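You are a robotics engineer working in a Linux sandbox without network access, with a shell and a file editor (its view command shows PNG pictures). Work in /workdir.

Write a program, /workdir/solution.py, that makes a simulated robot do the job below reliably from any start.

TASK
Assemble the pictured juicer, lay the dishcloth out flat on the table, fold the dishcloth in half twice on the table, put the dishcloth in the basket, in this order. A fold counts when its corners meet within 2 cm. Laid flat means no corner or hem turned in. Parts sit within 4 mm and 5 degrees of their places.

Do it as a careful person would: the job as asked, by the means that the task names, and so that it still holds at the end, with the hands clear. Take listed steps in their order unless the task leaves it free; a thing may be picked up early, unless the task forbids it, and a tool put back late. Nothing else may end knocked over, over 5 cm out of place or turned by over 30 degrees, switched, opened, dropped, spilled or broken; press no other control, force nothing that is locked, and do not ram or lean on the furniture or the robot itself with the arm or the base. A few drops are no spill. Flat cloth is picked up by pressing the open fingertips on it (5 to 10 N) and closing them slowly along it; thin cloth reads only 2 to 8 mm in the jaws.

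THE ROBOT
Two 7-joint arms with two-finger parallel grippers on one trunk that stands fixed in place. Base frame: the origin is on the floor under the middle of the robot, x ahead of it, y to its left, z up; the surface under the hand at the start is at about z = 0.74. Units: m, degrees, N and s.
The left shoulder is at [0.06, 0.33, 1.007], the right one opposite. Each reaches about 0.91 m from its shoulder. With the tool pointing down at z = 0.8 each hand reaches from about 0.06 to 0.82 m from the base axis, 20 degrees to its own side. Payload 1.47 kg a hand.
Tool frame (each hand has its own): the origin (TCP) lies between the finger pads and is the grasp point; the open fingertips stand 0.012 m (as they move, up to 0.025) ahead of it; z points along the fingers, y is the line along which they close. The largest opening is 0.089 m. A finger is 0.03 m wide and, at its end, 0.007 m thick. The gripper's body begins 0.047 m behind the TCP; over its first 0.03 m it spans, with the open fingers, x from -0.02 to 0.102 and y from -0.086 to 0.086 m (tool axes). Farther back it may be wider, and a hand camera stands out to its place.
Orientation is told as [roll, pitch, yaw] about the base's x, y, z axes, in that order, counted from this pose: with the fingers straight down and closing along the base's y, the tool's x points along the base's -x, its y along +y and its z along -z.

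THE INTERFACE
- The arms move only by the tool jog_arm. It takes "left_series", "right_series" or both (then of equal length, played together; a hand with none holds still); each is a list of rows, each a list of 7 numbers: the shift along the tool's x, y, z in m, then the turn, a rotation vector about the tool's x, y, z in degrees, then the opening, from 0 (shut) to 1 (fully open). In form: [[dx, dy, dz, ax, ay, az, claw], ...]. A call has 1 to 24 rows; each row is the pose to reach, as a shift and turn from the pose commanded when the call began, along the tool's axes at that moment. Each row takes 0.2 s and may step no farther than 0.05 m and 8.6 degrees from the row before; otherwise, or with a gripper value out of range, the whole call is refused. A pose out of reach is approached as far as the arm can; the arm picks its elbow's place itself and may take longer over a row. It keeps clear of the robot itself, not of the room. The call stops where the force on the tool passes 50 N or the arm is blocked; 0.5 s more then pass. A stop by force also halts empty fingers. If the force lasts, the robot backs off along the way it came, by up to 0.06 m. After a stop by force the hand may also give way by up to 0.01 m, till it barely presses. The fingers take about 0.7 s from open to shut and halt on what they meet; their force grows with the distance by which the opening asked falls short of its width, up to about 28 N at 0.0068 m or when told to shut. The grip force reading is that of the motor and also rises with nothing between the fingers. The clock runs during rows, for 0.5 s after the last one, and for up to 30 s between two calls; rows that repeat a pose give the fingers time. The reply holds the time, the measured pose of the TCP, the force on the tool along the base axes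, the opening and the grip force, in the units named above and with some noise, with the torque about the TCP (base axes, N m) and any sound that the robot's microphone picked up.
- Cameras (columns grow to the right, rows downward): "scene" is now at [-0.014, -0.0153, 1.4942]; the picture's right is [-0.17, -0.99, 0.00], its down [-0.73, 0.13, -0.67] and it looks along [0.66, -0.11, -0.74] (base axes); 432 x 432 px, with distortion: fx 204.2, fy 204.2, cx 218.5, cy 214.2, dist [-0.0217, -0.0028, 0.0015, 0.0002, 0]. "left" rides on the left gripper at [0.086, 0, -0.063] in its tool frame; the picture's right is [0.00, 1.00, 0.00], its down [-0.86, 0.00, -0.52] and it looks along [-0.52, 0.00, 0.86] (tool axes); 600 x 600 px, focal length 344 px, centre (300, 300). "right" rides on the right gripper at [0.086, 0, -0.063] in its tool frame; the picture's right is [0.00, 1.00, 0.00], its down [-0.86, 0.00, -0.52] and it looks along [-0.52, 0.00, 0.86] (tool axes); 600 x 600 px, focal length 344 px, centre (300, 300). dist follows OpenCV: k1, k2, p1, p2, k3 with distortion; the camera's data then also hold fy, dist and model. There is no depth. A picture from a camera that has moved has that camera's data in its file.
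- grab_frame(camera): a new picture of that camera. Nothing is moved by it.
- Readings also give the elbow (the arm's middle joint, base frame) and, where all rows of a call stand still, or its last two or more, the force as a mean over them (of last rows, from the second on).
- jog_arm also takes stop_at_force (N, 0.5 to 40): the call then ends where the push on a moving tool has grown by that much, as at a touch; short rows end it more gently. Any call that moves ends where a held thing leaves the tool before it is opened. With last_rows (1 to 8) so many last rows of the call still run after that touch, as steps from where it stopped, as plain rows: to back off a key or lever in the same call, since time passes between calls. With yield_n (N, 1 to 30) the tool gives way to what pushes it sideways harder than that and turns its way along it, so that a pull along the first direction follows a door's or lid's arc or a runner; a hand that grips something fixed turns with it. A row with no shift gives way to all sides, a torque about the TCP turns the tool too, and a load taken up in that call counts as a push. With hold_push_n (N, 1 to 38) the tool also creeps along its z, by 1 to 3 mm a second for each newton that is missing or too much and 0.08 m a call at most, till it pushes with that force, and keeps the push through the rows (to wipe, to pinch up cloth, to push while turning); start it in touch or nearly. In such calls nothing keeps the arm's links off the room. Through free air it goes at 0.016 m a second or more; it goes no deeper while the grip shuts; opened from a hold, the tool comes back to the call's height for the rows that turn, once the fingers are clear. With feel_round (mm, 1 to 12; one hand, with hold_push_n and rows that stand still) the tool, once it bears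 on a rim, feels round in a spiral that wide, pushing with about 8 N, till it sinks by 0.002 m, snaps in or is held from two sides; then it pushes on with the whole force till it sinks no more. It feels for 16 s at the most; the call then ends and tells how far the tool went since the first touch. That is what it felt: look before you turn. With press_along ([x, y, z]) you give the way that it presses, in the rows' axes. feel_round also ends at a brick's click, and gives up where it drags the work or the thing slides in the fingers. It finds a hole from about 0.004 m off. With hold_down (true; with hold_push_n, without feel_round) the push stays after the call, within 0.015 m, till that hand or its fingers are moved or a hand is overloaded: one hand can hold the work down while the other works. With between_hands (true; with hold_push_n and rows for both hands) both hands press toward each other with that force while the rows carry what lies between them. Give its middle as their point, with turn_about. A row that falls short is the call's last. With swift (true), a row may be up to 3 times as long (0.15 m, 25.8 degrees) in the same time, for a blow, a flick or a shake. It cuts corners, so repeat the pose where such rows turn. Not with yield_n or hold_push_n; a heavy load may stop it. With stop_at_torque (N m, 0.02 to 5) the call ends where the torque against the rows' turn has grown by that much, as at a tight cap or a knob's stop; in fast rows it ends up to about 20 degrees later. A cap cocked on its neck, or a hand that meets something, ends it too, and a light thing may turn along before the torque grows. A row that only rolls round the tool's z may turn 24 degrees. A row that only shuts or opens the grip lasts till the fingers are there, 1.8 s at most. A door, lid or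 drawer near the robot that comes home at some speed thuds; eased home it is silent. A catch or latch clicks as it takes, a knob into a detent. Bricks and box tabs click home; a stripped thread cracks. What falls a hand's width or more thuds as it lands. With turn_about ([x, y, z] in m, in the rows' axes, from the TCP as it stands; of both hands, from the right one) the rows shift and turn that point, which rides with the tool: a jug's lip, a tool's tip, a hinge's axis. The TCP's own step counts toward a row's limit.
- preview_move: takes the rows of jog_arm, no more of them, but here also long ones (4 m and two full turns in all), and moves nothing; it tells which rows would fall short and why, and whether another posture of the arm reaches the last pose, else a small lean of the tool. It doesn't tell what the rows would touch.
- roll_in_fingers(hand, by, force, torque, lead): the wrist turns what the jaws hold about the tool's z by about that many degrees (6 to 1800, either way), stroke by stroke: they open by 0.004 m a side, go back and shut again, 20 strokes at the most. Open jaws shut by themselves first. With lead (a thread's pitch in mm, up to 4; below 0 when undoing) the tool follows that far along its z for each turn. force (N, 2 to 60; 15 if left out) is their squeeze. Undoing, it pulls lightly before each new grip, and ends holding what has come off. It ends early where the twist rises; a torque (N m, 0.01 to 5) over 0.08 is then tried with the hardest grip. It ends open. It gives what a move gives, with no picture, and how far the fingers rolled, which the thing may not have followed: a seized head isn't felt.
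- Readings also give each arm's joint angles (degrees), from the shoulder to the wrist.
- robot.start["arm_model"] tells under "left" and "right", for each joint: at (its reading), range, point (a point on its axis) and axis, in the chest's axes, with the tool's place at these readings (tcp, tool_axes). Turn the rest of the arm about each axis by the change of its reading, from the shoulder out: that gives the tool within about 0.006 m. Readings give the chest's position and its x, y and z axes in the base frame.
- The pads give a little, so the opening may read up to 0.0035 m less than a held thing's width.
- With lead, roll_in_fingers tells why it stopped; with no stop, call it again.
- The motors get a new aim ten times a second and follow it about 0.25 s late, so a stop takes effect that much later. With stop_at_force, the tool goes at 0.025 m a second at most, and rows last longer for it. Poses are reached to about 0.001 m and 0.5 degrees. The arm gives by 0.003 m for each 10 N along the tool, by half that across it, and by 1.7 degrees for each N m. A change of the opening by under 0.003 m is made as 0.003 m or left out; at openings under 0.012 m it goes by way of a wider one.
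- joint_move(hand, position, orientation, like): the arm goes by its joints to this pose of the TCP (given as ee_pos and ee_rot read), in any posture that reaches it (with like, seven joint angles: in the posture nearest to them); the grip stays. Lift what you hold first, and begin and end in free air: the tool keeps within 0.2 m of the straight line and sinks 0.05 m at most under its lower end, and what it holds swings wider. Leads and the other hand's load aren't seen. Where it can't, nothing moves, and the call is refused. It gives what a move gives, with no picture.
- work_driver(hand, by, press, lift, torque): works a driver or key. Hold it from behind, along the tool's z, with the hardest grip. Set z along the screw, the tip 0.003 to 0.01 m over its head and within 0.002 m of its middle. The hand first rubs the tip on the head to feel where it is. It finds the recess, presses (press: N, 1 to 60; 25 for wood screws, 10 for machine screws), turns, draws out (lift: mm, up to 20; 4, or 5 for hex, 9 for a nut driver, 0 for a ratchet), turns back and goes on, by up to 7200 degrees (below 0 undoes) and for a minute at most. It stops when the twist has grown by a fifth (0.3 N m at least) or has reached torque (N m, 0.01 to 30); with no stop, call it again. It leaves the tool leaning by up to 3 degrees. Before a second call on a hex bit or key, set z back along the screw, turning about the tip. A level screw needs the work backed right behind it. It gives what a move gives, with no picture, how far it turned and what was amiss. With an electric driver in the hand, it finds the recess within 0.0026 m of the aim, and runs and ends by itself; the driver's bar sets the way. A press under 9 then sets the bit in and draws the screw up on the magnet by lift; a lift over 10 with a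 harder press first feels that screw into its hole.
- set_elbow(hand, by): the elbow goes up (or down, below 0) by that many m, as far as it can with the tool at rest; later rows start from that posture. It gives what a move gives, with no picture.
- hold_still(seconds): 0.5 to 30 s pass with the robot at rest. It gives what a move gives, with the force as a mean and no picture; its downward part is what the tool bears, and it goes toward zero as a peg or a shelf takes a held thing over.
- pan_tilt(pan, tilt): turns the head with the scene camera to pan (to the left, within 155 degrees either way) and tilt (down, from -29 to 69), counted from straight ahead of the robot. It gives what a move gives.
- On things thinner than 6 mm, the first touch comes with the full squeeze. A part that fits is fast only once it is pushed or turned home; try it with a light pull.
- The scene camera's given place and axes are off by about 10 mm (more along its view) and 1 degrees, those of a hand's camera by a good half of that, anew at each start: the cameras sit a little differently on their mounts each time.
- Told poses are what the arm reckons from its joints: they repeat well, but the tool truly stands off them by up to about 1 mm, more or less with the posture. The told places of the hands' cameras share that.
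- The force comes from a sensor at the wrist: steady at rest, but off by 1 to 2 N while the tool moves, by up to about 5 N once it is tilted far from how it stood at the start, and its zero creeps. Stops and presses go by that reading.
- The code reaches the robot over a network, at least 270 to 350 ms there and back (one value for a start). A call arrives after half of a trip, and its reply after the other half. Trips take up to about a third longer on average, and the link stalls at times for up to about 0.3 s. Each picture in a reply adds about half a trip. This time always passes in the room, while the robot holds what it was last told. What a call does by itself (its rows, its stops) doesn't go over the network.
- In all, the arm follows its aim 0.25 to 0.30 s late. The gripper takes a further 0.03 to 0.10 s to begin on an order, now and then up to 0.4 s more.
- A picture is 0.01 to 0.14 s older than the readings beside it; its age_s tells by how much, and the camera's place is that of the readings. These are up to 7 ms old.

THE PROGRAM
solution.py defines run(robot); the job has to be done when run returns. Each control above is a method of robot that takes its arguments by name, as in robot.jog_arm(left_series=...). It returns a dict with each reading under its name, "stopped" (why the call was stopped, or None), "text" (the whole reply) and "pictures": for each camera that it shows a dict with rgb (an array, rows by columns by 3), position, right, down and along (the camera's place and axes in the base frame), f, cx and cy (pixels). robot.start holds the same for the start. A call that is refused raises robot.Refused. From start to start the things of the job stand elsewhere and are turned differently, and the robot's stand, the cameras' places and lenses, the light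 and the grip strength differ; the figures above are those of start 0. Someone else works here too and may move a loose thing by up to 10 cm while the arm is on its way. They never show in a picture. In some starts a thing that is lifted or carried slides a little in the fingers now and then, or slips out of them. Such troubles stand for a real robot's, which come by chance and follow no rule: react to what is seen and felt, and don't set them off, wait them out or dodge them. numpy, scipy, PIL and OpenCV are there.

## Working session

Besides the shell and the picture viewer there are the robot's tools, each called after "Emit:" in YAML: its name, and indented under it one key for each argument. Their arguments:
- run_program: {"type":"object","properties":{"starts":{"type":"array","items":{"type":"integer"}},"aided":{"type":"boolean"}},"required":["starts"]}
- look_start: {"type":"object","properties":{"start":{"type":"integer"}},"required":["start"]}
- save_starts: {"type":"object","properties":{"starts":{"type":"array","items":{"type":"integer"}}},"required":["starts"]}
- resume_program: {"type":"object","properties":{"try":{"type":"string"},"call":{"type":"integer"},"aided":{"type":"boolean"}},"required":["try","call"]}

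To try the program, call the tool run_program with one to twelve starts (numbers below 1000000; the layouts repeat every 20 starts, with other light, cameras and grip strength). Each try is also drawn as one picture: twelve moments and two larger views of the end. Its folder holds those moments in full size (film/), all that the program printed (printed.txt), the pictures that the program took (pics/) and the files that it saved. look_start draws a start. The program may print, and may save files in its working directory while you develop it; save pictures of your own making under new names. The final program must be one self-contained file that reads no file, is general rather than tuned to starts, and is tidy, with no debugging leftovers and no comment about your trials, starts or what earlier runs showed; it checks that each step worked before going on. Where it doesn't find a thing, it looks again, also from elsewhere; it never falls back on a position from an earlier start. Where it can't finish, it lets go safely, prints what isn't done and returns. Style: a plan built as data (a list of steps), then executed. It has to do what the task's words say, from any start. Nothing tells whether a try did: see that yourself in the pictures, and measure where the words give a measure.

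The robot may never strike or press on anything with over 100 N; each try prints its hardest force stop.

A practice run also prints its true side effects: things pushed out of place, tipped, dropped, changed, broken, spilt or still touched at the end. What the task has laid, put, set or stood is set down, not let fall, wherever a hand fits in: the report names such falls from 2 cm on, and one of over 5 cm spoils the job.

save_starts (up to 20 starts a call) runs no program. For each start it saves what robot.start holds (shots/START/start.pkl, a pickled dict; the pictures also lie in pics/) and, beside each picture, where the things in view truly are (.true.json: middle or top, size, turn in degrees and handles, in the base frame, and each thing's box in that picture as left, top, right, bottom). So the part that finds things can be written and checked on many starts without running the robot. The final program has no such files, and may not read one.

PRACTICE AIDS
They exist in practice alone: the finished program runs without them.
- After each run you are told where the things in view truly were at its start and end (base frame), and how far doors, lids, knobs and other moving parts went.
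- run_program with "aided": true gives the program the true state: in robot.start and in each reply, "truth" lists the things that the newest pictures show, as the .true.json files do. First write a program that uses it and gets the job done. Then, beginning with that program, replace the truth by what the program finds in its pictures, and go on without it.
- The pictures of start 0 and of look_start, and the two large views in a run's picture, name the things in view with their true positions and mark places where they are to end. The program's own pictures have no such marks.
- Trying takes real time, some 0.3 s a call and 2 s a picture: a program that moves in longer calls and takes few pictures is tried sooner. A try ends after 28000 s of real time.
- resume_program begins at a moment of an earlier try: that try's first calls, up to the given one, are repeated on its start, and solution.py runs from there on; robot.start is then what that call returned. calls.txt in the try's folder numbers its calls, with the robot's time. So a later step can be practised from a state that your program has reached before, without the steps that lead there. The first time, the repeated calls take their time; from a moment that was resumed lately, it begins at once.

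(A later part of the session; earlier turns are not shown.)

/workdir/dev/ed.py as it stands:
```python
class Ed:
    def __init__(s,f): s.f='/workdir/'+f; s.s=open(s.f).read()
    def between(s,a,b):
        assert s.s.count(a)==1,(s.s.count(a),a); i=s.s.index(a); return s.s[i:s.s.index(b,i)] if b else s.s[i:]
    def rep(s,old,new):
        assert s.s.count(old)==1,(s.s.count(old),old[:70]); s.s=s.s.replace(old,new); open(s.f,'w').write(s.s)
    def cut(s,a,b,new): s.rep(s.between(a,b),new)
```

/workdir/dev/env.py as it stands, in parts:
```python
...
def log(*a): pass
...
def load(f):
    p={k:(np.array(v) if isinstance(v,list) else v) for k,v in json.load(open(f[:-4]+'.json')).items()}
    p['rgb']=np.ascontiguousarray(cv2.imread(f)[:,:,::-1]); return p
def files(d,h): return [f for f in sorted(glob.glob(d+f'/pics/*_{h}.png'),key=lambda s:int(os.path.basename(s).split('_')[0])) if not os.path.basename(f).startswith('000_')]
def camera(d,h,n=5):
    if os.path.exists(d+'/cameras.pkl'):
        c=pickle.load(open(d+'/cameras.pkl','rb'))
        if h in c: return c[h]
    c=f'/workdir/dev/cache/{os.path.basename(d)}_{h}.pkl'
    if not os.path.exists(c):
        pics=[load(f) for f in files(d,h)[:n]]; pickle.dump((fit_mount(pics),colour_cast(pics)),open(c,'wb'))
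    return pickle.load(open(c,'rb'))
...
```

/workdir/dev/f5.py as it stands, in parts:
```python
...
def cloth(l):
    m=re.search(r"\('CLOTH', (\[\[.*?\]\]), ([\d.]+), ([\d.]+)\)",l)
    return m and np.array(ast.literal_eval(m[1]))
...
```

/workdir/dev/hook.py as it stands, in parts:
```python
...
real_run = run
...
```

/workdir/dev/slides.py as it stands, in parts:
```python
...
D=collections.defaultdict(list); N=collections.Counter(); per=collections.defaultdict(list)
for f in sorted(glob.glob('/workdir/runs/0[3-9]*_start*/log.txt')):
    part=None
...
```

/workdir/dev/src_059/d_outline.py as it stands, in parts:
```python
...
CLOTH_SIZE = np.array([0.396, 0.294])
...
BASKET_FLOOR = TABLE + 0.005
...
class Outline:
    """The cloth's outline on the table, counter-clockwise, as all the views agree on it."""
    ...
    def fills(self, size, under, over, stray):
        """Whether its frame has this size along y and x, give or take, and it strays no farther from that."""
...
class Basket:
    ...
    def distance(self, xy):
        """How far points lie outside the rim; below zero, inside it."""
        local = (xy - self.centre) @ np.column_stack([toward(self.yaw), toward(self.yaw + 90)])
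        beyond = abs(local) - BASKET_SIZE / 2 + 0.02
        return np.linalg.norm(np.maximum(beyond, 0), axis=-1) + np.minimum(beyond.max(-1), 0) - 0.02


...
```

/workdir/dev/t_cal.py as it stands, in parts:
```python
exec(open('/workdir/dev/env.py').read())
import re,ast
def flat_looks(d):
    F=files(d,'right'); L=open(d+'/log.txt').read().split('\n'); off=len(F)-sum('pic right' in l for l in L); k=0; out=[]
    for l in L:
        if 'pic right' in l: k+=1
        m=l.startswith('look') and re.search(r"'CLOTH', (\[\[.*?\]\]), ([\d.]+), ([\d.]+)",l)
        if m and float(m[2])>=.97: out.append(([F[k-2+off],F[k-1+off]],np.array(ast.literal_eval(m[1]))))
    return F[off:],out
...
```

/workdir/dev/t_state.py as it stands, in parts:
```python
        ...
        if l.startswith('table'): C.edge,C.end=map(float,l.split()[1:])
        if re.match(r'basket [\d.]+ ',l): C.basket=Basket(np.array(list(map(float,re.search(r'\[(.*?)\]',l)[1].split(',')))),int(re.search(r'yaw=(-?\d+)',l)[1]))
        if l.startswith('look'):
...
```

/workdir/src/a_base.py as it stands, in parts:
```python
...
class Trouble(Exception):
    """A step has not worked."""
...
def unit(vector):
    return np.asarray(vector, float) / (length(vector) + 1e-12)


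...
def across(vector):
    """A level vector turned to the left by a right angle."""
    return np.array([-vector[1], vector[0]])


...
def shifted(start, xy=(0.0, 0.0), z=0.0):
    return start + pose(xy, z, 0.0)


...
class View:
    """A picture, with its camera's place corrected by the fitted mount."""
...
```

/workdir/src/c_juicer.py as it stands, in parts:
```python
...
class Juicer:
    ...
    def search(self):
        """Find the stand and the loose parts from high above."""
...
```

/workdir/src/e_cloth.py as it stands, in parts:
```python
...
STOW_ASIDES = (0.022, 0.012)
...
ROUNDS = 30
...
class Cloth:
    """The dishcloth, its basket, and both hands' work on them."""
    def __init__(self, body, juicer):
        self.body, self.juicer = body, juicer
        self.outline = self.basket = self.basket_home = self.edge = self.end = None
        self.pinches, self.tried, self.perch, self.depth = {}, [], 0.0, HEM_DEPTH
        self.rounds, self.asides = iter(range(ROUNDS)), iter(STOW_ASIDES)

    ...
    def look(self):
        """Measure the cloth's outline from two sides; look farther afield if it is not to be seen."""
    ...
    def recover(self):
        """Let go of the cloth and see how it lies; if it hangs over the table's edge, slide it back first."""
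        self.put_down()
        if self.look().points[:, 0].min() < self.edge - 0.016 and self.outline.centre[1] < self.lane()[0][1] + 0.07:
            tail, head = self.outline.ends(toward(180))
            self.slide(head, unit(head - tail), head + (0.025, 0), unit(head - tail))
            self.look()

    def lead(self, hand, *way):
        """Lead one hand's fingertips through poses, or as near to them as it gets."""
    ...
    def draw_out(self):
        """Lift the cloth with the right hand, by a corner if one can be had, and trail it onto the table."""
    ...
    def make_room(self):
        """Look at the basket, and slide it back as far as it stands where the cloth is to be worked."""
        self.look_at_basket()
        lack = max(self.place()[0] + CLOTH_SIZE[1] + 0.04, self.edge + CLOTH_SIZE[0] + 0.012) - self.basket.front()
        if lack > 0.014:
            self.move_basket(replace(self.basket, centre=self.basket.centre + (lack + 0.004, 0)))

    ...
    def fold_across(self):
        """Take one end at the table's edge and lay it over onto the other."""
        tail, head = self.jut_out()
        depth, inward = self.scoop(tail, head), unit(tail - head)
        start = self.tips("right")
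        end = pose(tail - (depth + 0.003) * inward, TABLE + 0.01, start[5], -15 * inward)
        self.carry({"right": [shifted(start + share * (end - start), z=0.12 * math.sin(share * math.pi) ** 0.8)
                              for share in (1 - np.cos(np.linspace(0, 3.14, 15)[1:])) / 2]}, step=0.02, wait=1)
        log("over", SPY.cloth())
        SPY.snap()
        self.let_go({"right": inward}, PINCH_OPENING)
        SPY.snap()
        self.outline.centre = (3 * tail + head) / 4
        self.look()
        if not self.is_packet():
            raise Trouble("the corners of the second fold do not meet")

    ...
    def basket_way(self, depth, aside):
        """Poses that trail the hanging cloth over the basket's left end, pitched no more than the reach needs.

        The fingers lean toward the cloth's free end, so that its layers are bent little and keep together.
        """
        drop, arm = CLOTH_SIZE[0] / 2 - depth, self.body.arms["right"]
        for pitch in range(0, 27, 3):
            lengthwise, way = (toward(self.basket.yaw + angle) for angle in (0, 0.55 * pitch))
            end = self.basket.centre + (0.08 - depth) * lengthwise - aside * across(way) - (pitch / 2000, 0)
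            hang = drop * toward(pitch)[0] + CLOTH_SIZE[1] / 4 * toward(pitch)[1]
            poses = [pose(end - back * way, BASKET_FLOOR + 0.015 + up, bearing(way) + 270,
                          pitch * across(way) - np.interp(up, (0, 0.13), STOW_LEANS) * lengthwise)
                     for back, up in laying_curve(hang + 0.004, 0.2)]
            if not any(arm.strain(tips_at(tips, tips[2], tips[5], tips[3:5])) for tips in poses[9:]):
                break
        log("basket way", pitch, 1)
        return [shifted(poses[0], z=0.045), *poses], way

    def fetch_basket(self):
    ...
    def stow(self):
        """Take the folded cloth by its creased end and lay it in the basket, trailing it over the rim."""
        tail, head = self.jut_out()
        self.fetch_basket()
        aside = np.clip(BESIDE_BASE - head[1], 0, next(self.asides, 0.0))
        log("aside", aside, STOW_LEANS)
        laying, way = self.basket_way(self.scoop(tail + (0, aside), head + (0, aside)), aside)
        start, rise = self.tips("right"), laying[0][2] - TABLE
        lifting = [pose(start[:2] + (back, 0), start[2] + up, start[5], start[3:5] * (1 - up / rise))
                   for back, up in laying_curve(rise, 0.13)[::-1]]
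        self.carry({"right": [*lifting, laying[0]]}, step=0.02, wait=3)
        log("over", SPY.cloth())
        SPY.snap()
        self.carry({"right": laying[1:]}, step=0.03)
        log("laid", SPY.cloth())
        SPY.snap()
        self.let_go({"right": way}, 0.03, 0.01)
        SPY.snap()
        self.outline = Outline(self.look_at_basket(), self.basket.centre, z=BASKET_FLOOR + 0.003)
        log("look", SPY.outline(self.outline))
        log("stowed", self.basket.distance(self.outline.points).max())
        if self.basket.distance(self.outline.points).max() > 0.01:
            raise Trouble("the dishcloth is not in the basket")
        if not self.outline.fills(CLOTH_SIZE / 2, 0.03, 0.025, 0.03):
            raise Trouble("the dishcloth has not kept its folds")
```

```bash
cd /workdir; cat dev/env.py; cat > dev/f6.py <<'EOF'
"""f6.py RUNS: hanging corners outside the rim; in-basket frame vs true spread"""
import sys
runs=sys.argv[1:]
exec(open('/workdir/dev/env.py').read())
import re,ast,itertools
def cloth(l):
    m=re.search(r"\('CLOTH', (\[\[.*?\]\]), ([\d.]+), ([\d.]+)\)",l)
    return m and np.array(ast.literal_eval(m[1]))
I=lambda v:re.sub(r' +',' ',str(np.round(1000*np.array(v)).astype(int))).replace('[ ','[')
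D=lambda c:round(1000*max(np.linalg.norm(a-b) for a,b in itertools.combinations(c,2)))
for r in runs:
  for d in sorted(glob.glob(f'/workdir/runs/{int(r):03d}_start*')):
    L=open(d+'/log.txt').read().split('\n'); j=[i for i,l in enumerate(L) if l.startswith('basket way')]
    if not j: continue
    s=j[-1]
    def bas(l):
        m=re.search(r'centre=\(\[([^\]]*)\]\), yaw=(-?\d+)',l); return Basket(np.array(eval(m[1])),int(m[2]))
    B=bas(next(l for l in L[s::-1] if re.match(r'basket [\d.]+ ',l)))
    try:
        c=cloth(next(l for l in L[s:] if l.startswith('over'))); k=next(i for i in range(s,len(L)) if L[i].startswith('look'))
    except StopIteration: continue
    B2=bas(next(l for l in L[k::-1] if re.match(r'basket [\d.]+ ',l)))
    F=files(d,'right'); cam=camera(d,'right'); n=sum('pic right' in l for l in L[:k]); off=len(F)-sum('pic right' in l for l in L)
    O=Outline([View(load(F[j+off]),*cam) for j in (n-2,n-1)],B2.centre,z=BASKET_FLOOR+0.003)
    ex=np.linalg.norm(O.sides,axis=1).reshape(2,2)-CLOTH_SIZE/2
    dep=np.min([(O.points-co)@across(unit(si)) for co,si in zip(O.frame,O.sides)],0)
    print(d.split('/')[-1],I(B.centre),B.yaw,'out',I(B.distance(c[:,:2])),'z',I(c[:,2]-.74),'D',D(cloth(L[k])),'ex',I(ex.ravel()),'cuts',I(O.cuts),'dep',I([abs(dep).max()]))
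EOF
python3 dev/f6.py 55 56 59 60 2>&1 | grep -v "^frame"
```

```text
import glob, json, os, pickle, sys, time
for _f in sorted(glob.glob('/workdir/src/*.py')): exec(compile(open(_f).read(),_f,'exec'))
def log(*a): pass
class SPY:
    foot=staticmethod(lambda p:None)
np.set_printoptions(precision=4,suppress=True,linewidth=170)
def load(f):
    p={k:(np.array(v) if isinstance(v,list) else v) for k,v in json.load(open(f[:-4]+'.json')).items()}
    p['rgb']=np.ascontiguousarray(cv2.imread(f)[:,:,::-1]); return p
def files(d,h): return [f for f in sorted(glob.glob(d+f'/pics/*_{h}.png'),key=lambda s:int(os.path.basename(s).split('_')[0])) if not os.path.basename(f).startswith('000_')]
def camera(d,h,n=5):
    if os.path.exists(d+'/cameras.pkl'):
        c=pickle.load(open(d+'/cameras.pkl','rb'))
        if h in c: return c[h]
    c=f'/workdir/dev/cache/{os.path.basename(d)}_{h}.pkl'
    if not os.path.exists(c):
        pics=[load(f) for f in files(d,h)[:n]]; pickle.dump((fit_mount(pics),colour_cast(pics)),open(c,'wb'))
    return pickle.load(open(c,'rb'))
def views(d,h):
    c=camera(d,h); return [View(load(f),*c) for f in files(d,h)]
def sheet(ims,out='/workdir/v/m.png',cols=4,size=None):
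    ims=[np.ascontiguousarray(i if i.ndim==3 else np.dstack([i]*3)).astype(np.uint8) for i in ims]
    if size: ims=[cv2.resize(i,(size,int(size*i.shape[0]/i.shape[1])),interpolation=cv2.INTER_AREA if size<i.shape[1] else cv2.INTER_CUBIC) for i in ims]
    H=max(i.shape[0] for i in ims); W=max(i.shape[1] for i in ims)
    ims=[np.pad(i,((0,H-i.shape[0]),(0,W-i.shape[1]),(0,0))) for i in ims]
    cols=min(cols,len(ims))
    while len(ims)%cols: ims.append(ims[0]*0)
    cv2.imwrite(out,np.vstack([np.hstack(ims[i:i+cols]) for i in range(0,len(ims),cols)])[:,:,::-1])
NAMES={'stand':'juicer stand','cup':'juice cup','strainer':'pip strainer','sieve':'pulp sieve','lime':'lime cone','lemon':'lemon cone','dome':'dust dome','grip':'dome grip'}
def true_foot(t):
    c=np.array([*t['centre'][:2],t['foot_top_z'][0]])
    if t['name']=='juice cup': c[:2]-=0.018*toward(t['yaw'])
    return c

def truth0(d):
    T={}
    for n,tr,*_ in pickle.load(open(d+'/truth.pkl','rb')):
        for t in tr: T.setdefault(t['name'],t)
    return T
KEY={p:NAMES[p.name.split()[0]] for p in PARTS}
if os.path.exists('/workdir/v/m.png'): os.remove('/workdir/v/m.png')
def draw_outline(O,view,half=0.25,step=0.0012,truth=None,centre=None):
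    g=Map(O.centre if centre is None else centre,half,step); im=np.clip(g.of(view,view.rgb,0.742)[::-1,::-1]*1.25,0,255).astype(np.uint8).copy()
    P=lambda p:tuple(int(round(v)) for v in (g.xy.shape[0]-1-(np.array(p[:2])-g.origin)/g.step)[::-1])
    for p,r in zip(O.points,O.raised): cv2.circle(im,P(p),0,(255,255,0) if r<0.004 else (0,0,255),-1)
    for c in O.corners:
        cv2.line(im,P(c.place),P(c.place+.03*c.onward),(0,255,0),1); cv2.line(im,P(c.place),P(c.place+.03*c.backward),(255,255,255),1); cv2.putText(im,'%.2f'%c.quality,P(c.place),0,.5,(0,0,0),2)
    for i,c in enumerate(truth or []): cv2.circle(im,P(c),3,(0,255,255),1)
    return im
055_start81 [803 -283] -102 out [15 23 21 22] z [55 60 51 54] D 7 ex [1 -3 -4 2] cuts [4 3 1 3] dep [3]
055_start82 [746 -304] -81 out [13 23 14 3] z [48 51 58 48] D 21 ex [2 -3 -2 13] cuts [9 4 2 7] dep [6]
055_start91 [707 -409] -87 out [15 17 15 6] z [51 52 60 51] D 15 ex [3 -2 -1 8] cuts [8 3 2 4] dep [6]
055_start93 [778 -224] -117 out [10 26 25 21] z [50 59 48 52] D 9 ex [-1 -2 -3 2] cuts [6 2 1 2] dep [3]
055_start94 [831 -405] -84 out [12 39 36 26] z [58 67 55 58] D 26 ex [5 2 -12 1] cuts [6 3 1 4] dep [4]
055_start96 [804 -249] -99 out [26 34 38 7] z [42 46 57 45] D 15 ex [3 -2 -6 4] cuts [7 5 1 3] dep [5]
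056_start100 [743 -403] -117 out [5 18 19 9] z [50 58 41 43] D 14 ex [9 -1 -5 -1] cuts [5 5 1 1] dep [3]
056_start102 [743 -301] -99 out [7 16 10 7] z [44 47 56 44] D 12 ex [3 -2 -3 9] cuts [10 3 2 3] dep [6]
056_start105 [744 -351] -99 out [25 28 26 14] z [47 49 58 45] D 13 ex [2 -2 -4 8] cuts [9 4 1 6] dep [6]
056_start107 [729 -411] -99 out [7 12 6 -5] z [47 49 60 50] D 20 ex [3 -2 -1 12] cuts [12 2 3 8] dep [9]
056_start109 [743 -232] -99 out [14 27 22 8] z [41 44 57 42] D 19 ex [5 -2 -2 14] cuts [14 3 2 6] dep [11]
056_start111 [714 -408] -99 out [15 19 10 0] z [49 47 56 47] D 21 ex [2 -3 -2 14] cuts [10 4 3 9] dep [8]
056_start119 [744 -264] -117 out [-3 27 19 18] z [51 58 49 54] D 12 ex [-1 -2 -5 -1] cuts [4 3 1 1] dep [3]
059_start121 [740 -283] -102 out [21 29 30 19] z [51 53 63 53] D 10 ex [3 -1 -3 3] cuts [7 3 2 2] dep [4]
059_start123 [745 -350] -99 out [8 11 22 -4] z [57 57 67 56] D 14 ex [1 1 -1 5] cuts [7 2 1 3] dep [4]
059_start124 [744 -297] -99 out [2 13 25 1] z [56 58 63 58] D 9 ex [2 0 -5 -2] cuts [5 4 1 7] dep [6]
059_start132 [746 -397] -99 out [17 19 28 -1] z [55 56 67 56] D 17 ex [2 -1 -3 8] cuts [7 2 1 7] dep [6]
059_start133 [743 -226] -117 out [18 24 22 18] z [56 63 51 54] D 9 ex [-1 -2 -2 0] cuts [5 2 2 1] dep [3]
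059_start134 [744 -411] -99 out [9 18 20 2] z [43 48 54 46] D 20 ex [4 -2 -4 11] cuts [10 4 1 9] dep [7]
059_start136 [740 -244] -99 out [8 9 27 -5] z [51 55 62 55] D 18 ex [2 -2 -2 9] cuts [6 2 1 6] dep [5]
059_start137 [743 -247] -99 out [15 20 32 6] z [46 48 57 48] D 17 ex [0 -3 -2 8] cuts [4 4 1 9] dep [8]
059_start138 [744 -351] -99 out [20 21 26 1] z [53 53 62 52] D 8 ex [5 -2 -4 3] cuts [7 4 2 2] dep [4]
060_start140 [740 -403] -117 out [15 28 25 3] z [52 60 64 55] D 14 ex [2 -1 -2 -1] cuts [6 4 2 2] dep [4]
060_start143 [745 -347] -99 out [9 23 22 16] z [61 67 57 59] D 12 ex [-1 -2 -2 2] cuts [7 3 2 1] dep [5]
060_start145 [744 -351] -99 out [-1 4 17 -10] z [53 55 65 56] D 8 ex [2 0 -3 -1] cuts [4 4 2 1] dep [4]
060_start146 [744 -393] -99 out [1 7 12 -1] z [58 58 65 60] D 8 ex [2 -1 -3 3] cuts [6 2 1 4] dep [4]
060_start147 [737 -412] -99 out [11 23 23 0] z [60 59 64 59] D 41 ex [1 1 -2 -1] cuts [6 4 1 2] dep [3]
060_start150 [743 -277] -102 out [-8 17 13 8] z [56 66 51 56] D 16 ex [3 -2 -3 4] cuts [8 2 1 1] dep [5]
060_start152 [744 -396] -99 out [16 19 18 -2] z [56 58 65 58] D 8 ex [3 0 -2 1] cuts [4 3 2 1] dep [4]
060_start154 [743 -409] -99 out [-14 14 7 2] z [58 65 59 56] D 9 ex [2 6 -10 -3] cuts [3 5 9 1] dep [6]
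060_start155 [741 -246] -99 out [15 26 41 4] z [54 62 68 56] D 19 ex [1 -3 -1 8] cuts [7 4 2 7] dep [5]
060_start157 [742 -248] -99 out [2 35 11 4] z [51 89 52 54] D 35 ex [3 -1 0 13] cuts [19 4 3 9] dep [15]
060_start158 [744 -351] -99 out [17 22 19 -9] z [53 55 61 54] D 7 ex [2 -1 -4 1] cuts [5 3 2 2] dep [4]
```

```bash
cd /workdir; python3 - <<'EOF'
import glob,re
n=0
for f in sorted(glob.glob('runs/0[0-9]*_start*/log.txt')):
    L=open(f).read().split('\n'); part=None
    if any(l.startswith('=====') for l in L): n+=1
    for i,l in enumerate(L):
        if l.startswith('====='): part=l[6:]
        if l.startswith('STEP find the dish'): part='cloth'
        if 'left the tool' in l or 'thud' in l:
            nxt=next((m for m in L[i:i+25] if m.startswith('RETRY')),'')
            print(f.split('/')[1],part,re.sub(r' F\[.*?\]','',l)[:150],'|',nxt[:70])
print(n)
EOF
```

```text
009_start3 strainer   #83 145.1 jog_a 2  l [0.4373, 0.005, 0.8713] [0.3, 0.1, 179.9] w0.0095  heard: thud, thud {'heard': 'thud, thud'} | 
013_start21 lemon cone   #120 271.8 jog_a 3  l [0.5218, 0.3514, 0.7916] [0.0, 0.1, -44.9] w0.0455 STOP stopped in row 3 (left hand): the held thing left the tool   | RETRY (([0.522, 0.352, 0.744]), 0, -90.0)
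013_start21 lemon cone   #121 273.4 jog_a 24  l [0.5217, 0.351, 0.8992] [-0.1, 0.3, -44.9] w0.0 STOP stopped in row 4 (left hand): the held thing left the tool   | RETRY (([0.522, 0.352, 0.744]), 0, -90.0)
013_start29 sieve   #88 197.5 jog_a 16  l [0.4663, 0.2071, 0.9114] [1.6, 0.3, 179.3] w0.0 STOP stopped in row 4 (left hand): the held thing left the tool   | RETRY (([0.473, 0.206, 0.74 ]), 0, -9.0)
015_start21 None   #31 84.7 jog_a 24  l [0.3776, -0.3132, 1.0446] [14.8, 7.2, -179.2] w0.0 r [0.6314, -0.3209, 1.0422] [0.0, 0.0, 179.9] w0.0023 STOP stopped in row 11 | 
015_start22 None   #22 81.3 jog_a 1  r [0.6037, -0.2387, 0.7689] [-0.1, 0.0, 154.8] w0.0355 STOP stopped in row 1 (right hand): the held thing left the tool   | 
015_start28 None   #27 67.7 jog_a 1  l [0.3088, -0.1037, 0.7689] [0.1, -0.1, 138.4] w0.0 STOP stopped in row 1 (left hand): the held thing left the tool   | 
015_start28 None   #32 83.4 jog_a 1  l [0.3038, -0.1094, 0.77] [-0.1, -0.1, 138.4] w0.0 STOP stopped in row 1 (left hand): the held thing left the tool   | 
015_start29 None   #25 59.9 jog_a 1  l [0.3428, -0.0253, 0.77] [0.0, -0.2, 133.1] w0.0 STOP stopped in row 1 (left hand): the held thing left the tool   | 
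016_start25 None   #47 133.5 jog_a 5  r [0.3584, -0.1836, 0.8079] [0.0, -0.2, 81.7] w0.0 STOP stopped in row 4 (right hand): the held thing left the tool   | 
019_start24 None   #85 211.7 jog_a 18  l [0.3024, -0.1148, 0.7699] [-0.1, -0.7, 90.0] w0.0029 r [0.3025, -0.4792, 0.7693] [-0.1, 0.1, 90.1] w0.0 STOP stopped in row 18 | 
021_start21 None   #106 244.9 jog_a 21 {'hold_push_n': 12} r [0.6067, -0.478, 0.7668] [1.9, 0.2, 93.1] w0.0029 STOP stopped in row 18 (right hand): the held thing left | 
021_start21 None   #114 261.7 jog_a 2  r [0.6201, -0.4761, 0.772] [5.1, -0.2, 95.3] w0.0 STOP stopped in row 2 (right hand): the held thing left the tool   | 
047_start53 cloth   #162 401.4 jog_a 2  r [0.5233, -0.5136, 0.8119] [1.3, 0.7, 91.6] w0.0493 STOP stopped in row 2 (right hand): the held thing left the tool hardest pr | 
047_start54 cloth   #121 310.3 jog_a 18  l [0.3434, -0.1462, 0.7731] [-0.1, -0.1, 89.8] w0.0 r [0.3447, -0.5258, 0.7704] [-0.1, 0.0, 89.9] w0.0024 STOP stopped in row 1 | 
047_start56 cloth   #108 257.1 jog_a 2  l [0.6009, -0.1142, 0.772] [1.9, 6.1, 91.9] w0.0 STOP stopped in row 2 (left hand): the held thing left the tool   | 
047_start56 cloth   #144 345.1 jog_a 2  l [0.6096, -0.1146, 0.7733] [3.0, 17.7, 85.4] w0.0 STOP stopped in row 2 (left hand): the held thing left the tool   | 
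049_start60 None   #200 485.4 jog_a 5  r [0.4868, -0.1706, 0.7721] [0.1, 0.1, 133.9] w0.0422 STOP stopped in row 4 (right hand): the held thing left the tool   | 
055_start81 cloth   #324 756.3 jog_a 2  l [0.5987, -0.1664, 0.7743] [2.1, 18.2, 90.5] w0.0 STOP stopped in row 2 (left hand): the held thing left the tool   | 
055_start86 lime cone   #295 709.6 jog_a 12  l [0.3894, 0.1359, 0.9146] [-1.5, -0.6, 77.7] w0.0218 STOP stopped in row 7 (left hand): the held thing left the tool heard: th | RETRY (([0.421, 0.095, 0.723]), 121, 47.0)
055_start87 lime cone   #95 225.8 jog_a 17  l [0.3077, 0.0985, 0.9278] [0.6, 0.7, 150.5] w0.0 STOP stopped in row 11 (left hand): the held thing left the tool heard: thud  | RETRY (([ 0.166, -0.059,  0.728]), 106, 43.0)
055_start89 cloth   #346 760.9 jog_a 4  l [0.255, -0.0428, 0.8341] [-0.3, 0.0, 89.9] w0.004 r [0.2614, -0.4319, 0.8444] [2.7, -1.3, 90.0] w0.0032 STOP stopped in row 4  | 
055_start99 cloth   #301 702.0 jog_a 2  l [0.2632, -0.0469, 0.7744] [-2.0, 0.2, 87.1] w0.0 STOP stopped in row 2 (left hand): the held thing left the tool   | 
055_start99 cloth   #308 716.1 jog_a 2  l [0.2713, -0.0472, 0.7746] [-1.8, 0.2, 92.3] w0.0 STOP stopped in row 2 (left hand): the held thing left the tool   | 
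056_start115 cloth   #450 1087.8 jog_a 2  l [0.304, -0.15, 0.774] [-2.1, -0.1, 82.6] w0.0 STOP stopped in row 2 (left hand): the held thing left the tool   | 
056_start119 strainer   #49 107.7 jog_a 20  l [0.3556, 0.4296, 0.897] [-0.1, 0.4, -164.9] w0.0 STOP stopped in row 4 (left hand): the held thing left the tool   | RETRY (([0.359, 0.429, 0.744]), 0, -83.0)
056_start119 strainer   #74 160.3 jog_a 20  l [0.4344, 0.4274, 0.8978] [0.1, 0.4, -164.9] w0.0 STOP stopped in row 4 (left hand): the held thing left the tool   | RETRY (([0.435, 0.43 , 0.744]), 0, -90.0)
059_start134 strainer   #46 103.9 jog_a 3  l [0.3958, 0.3182, 0.7958] [0.0, 0.2, 180.0] w0.0 STOP stopped in row 3 (left hand): the held thing left the tool   | RETRY (([0.397, 0.318, 0.744]), 0, -84.0)
059_start135 cloth   #261 592.0 jog_a 2  l [0.3195, -0.0559, 0.7746] [2.1, 0.2, -176.5] w0.0 STOP stopped in row 2 (left hand): the held thing left the tool   | 
060_start151 dome   #155 379.8 jog_a 18  l [0.4103, 0.064, 1.0076] [0.1, 1.0, 128.1] w0.0 STOP stopped in row 10 (left hand): the held thing left the tool   | RETRY (([0.466, 0.163, 0.708]), 153, 3.0)
060_start152 dome   #143 329.0 jog_a 16  l [0.5255, 0.1835, 0.9777] [0.3, 0.4, 165.4] w0.0 STOP stopped in row 4 (left hand): the held thing left the tool   | RETRY (([0.532, 0.188, 0.744]), 0, -96.0)
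061_start108 strainer   #54 111.6 jog_a 20  l [0.3021, 0.4162, 0.8978] [-0.3, -0.1, -168.9] w0.0 STOP stopped in row 5 (left hand): the held thing left the tool heard: thud | RETRY (([0.293, 0.431, 0.744]), 0, -82.0)
061_start108 grip   #323 623.3 jog_a 3  l [0.388, 0.0476, 0.9409] [0.0, 0.1, 135.0] w0.0 STOP stopped in row 3 (left hand): the held thing left the tool   | RETRY (([0.388, 0.047, 0.89 ]), 0, 47.0)
061_start136 grip   #251 518.6 jog_a 11  l [0.4966, 0.1466, 0.9505] [0.9, 0.4, 150.0] w0.0 STOP stopped in row 1 (left hand): the held thing left the tool   | RETRY (([0.494, 0.148, 0.89 ]), 0, 165.0)
96
```

```bash
cd /workdir; cat > /tmp/e2.py <<'EOF'
exec(open('/workdir/dev/ed.py').read())
e=Ed('src/e_cloth.py')
e.rep('''            self.look()
            self.make_room()
''','''            self.look()
            if self.is_in_basket():
                self.draw_out()
                self.look()
            self.make_room()
''')
e.rep('''        return [shifted(poses[0], z=0.045), *poses], way
''','''        return [shifted(poses[0], -0.035 * way, 0.045), shifted(poses[0], -0.035 * way), *poses], way
''')
e.rep('''        if self.basket.distance(self.outline.points).max() > 0.01:
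            raise Trouble("the dishcloth is not in the basket")
        if not self.outline.fills(CLOTH_SIZE / 2, 0.03, 0.025, 0.03):
            raise Trouble("the dishcloth has not kept its folds")
''','''        if not self.is_in_basket():
            raise Trouble("the dishcloth is not in the basket")
        if not self.outline.fills(CLOTH_SIZE / 2, 0.0115, 0.0105, 0.0125):
            raise Trouble("the dishcloth has not kept its folds")

    def is_in_basket(self):
        return self.basket.distance(self.outline.points).max() < 0.01
''')
e.rep('self.rounds, self.asides = iter(range(ROUNDS)), iter(STOW_ASIDES)','self.rounds, self.asides = iter(range(ROUNDS)), iter(STOW_ASIDES)')
e.rep('''        self.outline.centre = (3 * tail + head) / 4
''','''        self.outline.centre, self.asides = (3 * tail + head) / 4, iter(STOW_ASIDES)
''')
e.rep('self.rounds, self.asides = iter(range(ROUNDS)), iter(STOW_ASIDES)','self.rounds, self.asides = iter(range(ROUNDS)), None')
EOF
python3 /tmp/e2.py; cat > dev/x22.py <<'EOF'
def experiment(robot):
    global SETBACKS, ROUNDS
    SETBACKS = 3; ROUNDS = 16
    stow = Cloth.stow; done = []
    def forced(self):
        try: stow(self)
        except Trouble:
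            if self.is_in_basket(): done.append(1)
            raise
        if not done:
            done.append(1); raise Trouble("forced redo")
    Cloth.stow = forced
    real_run(robot)
EOF
dev/build.sh dev/x22.py
```

```text
(no output)
```

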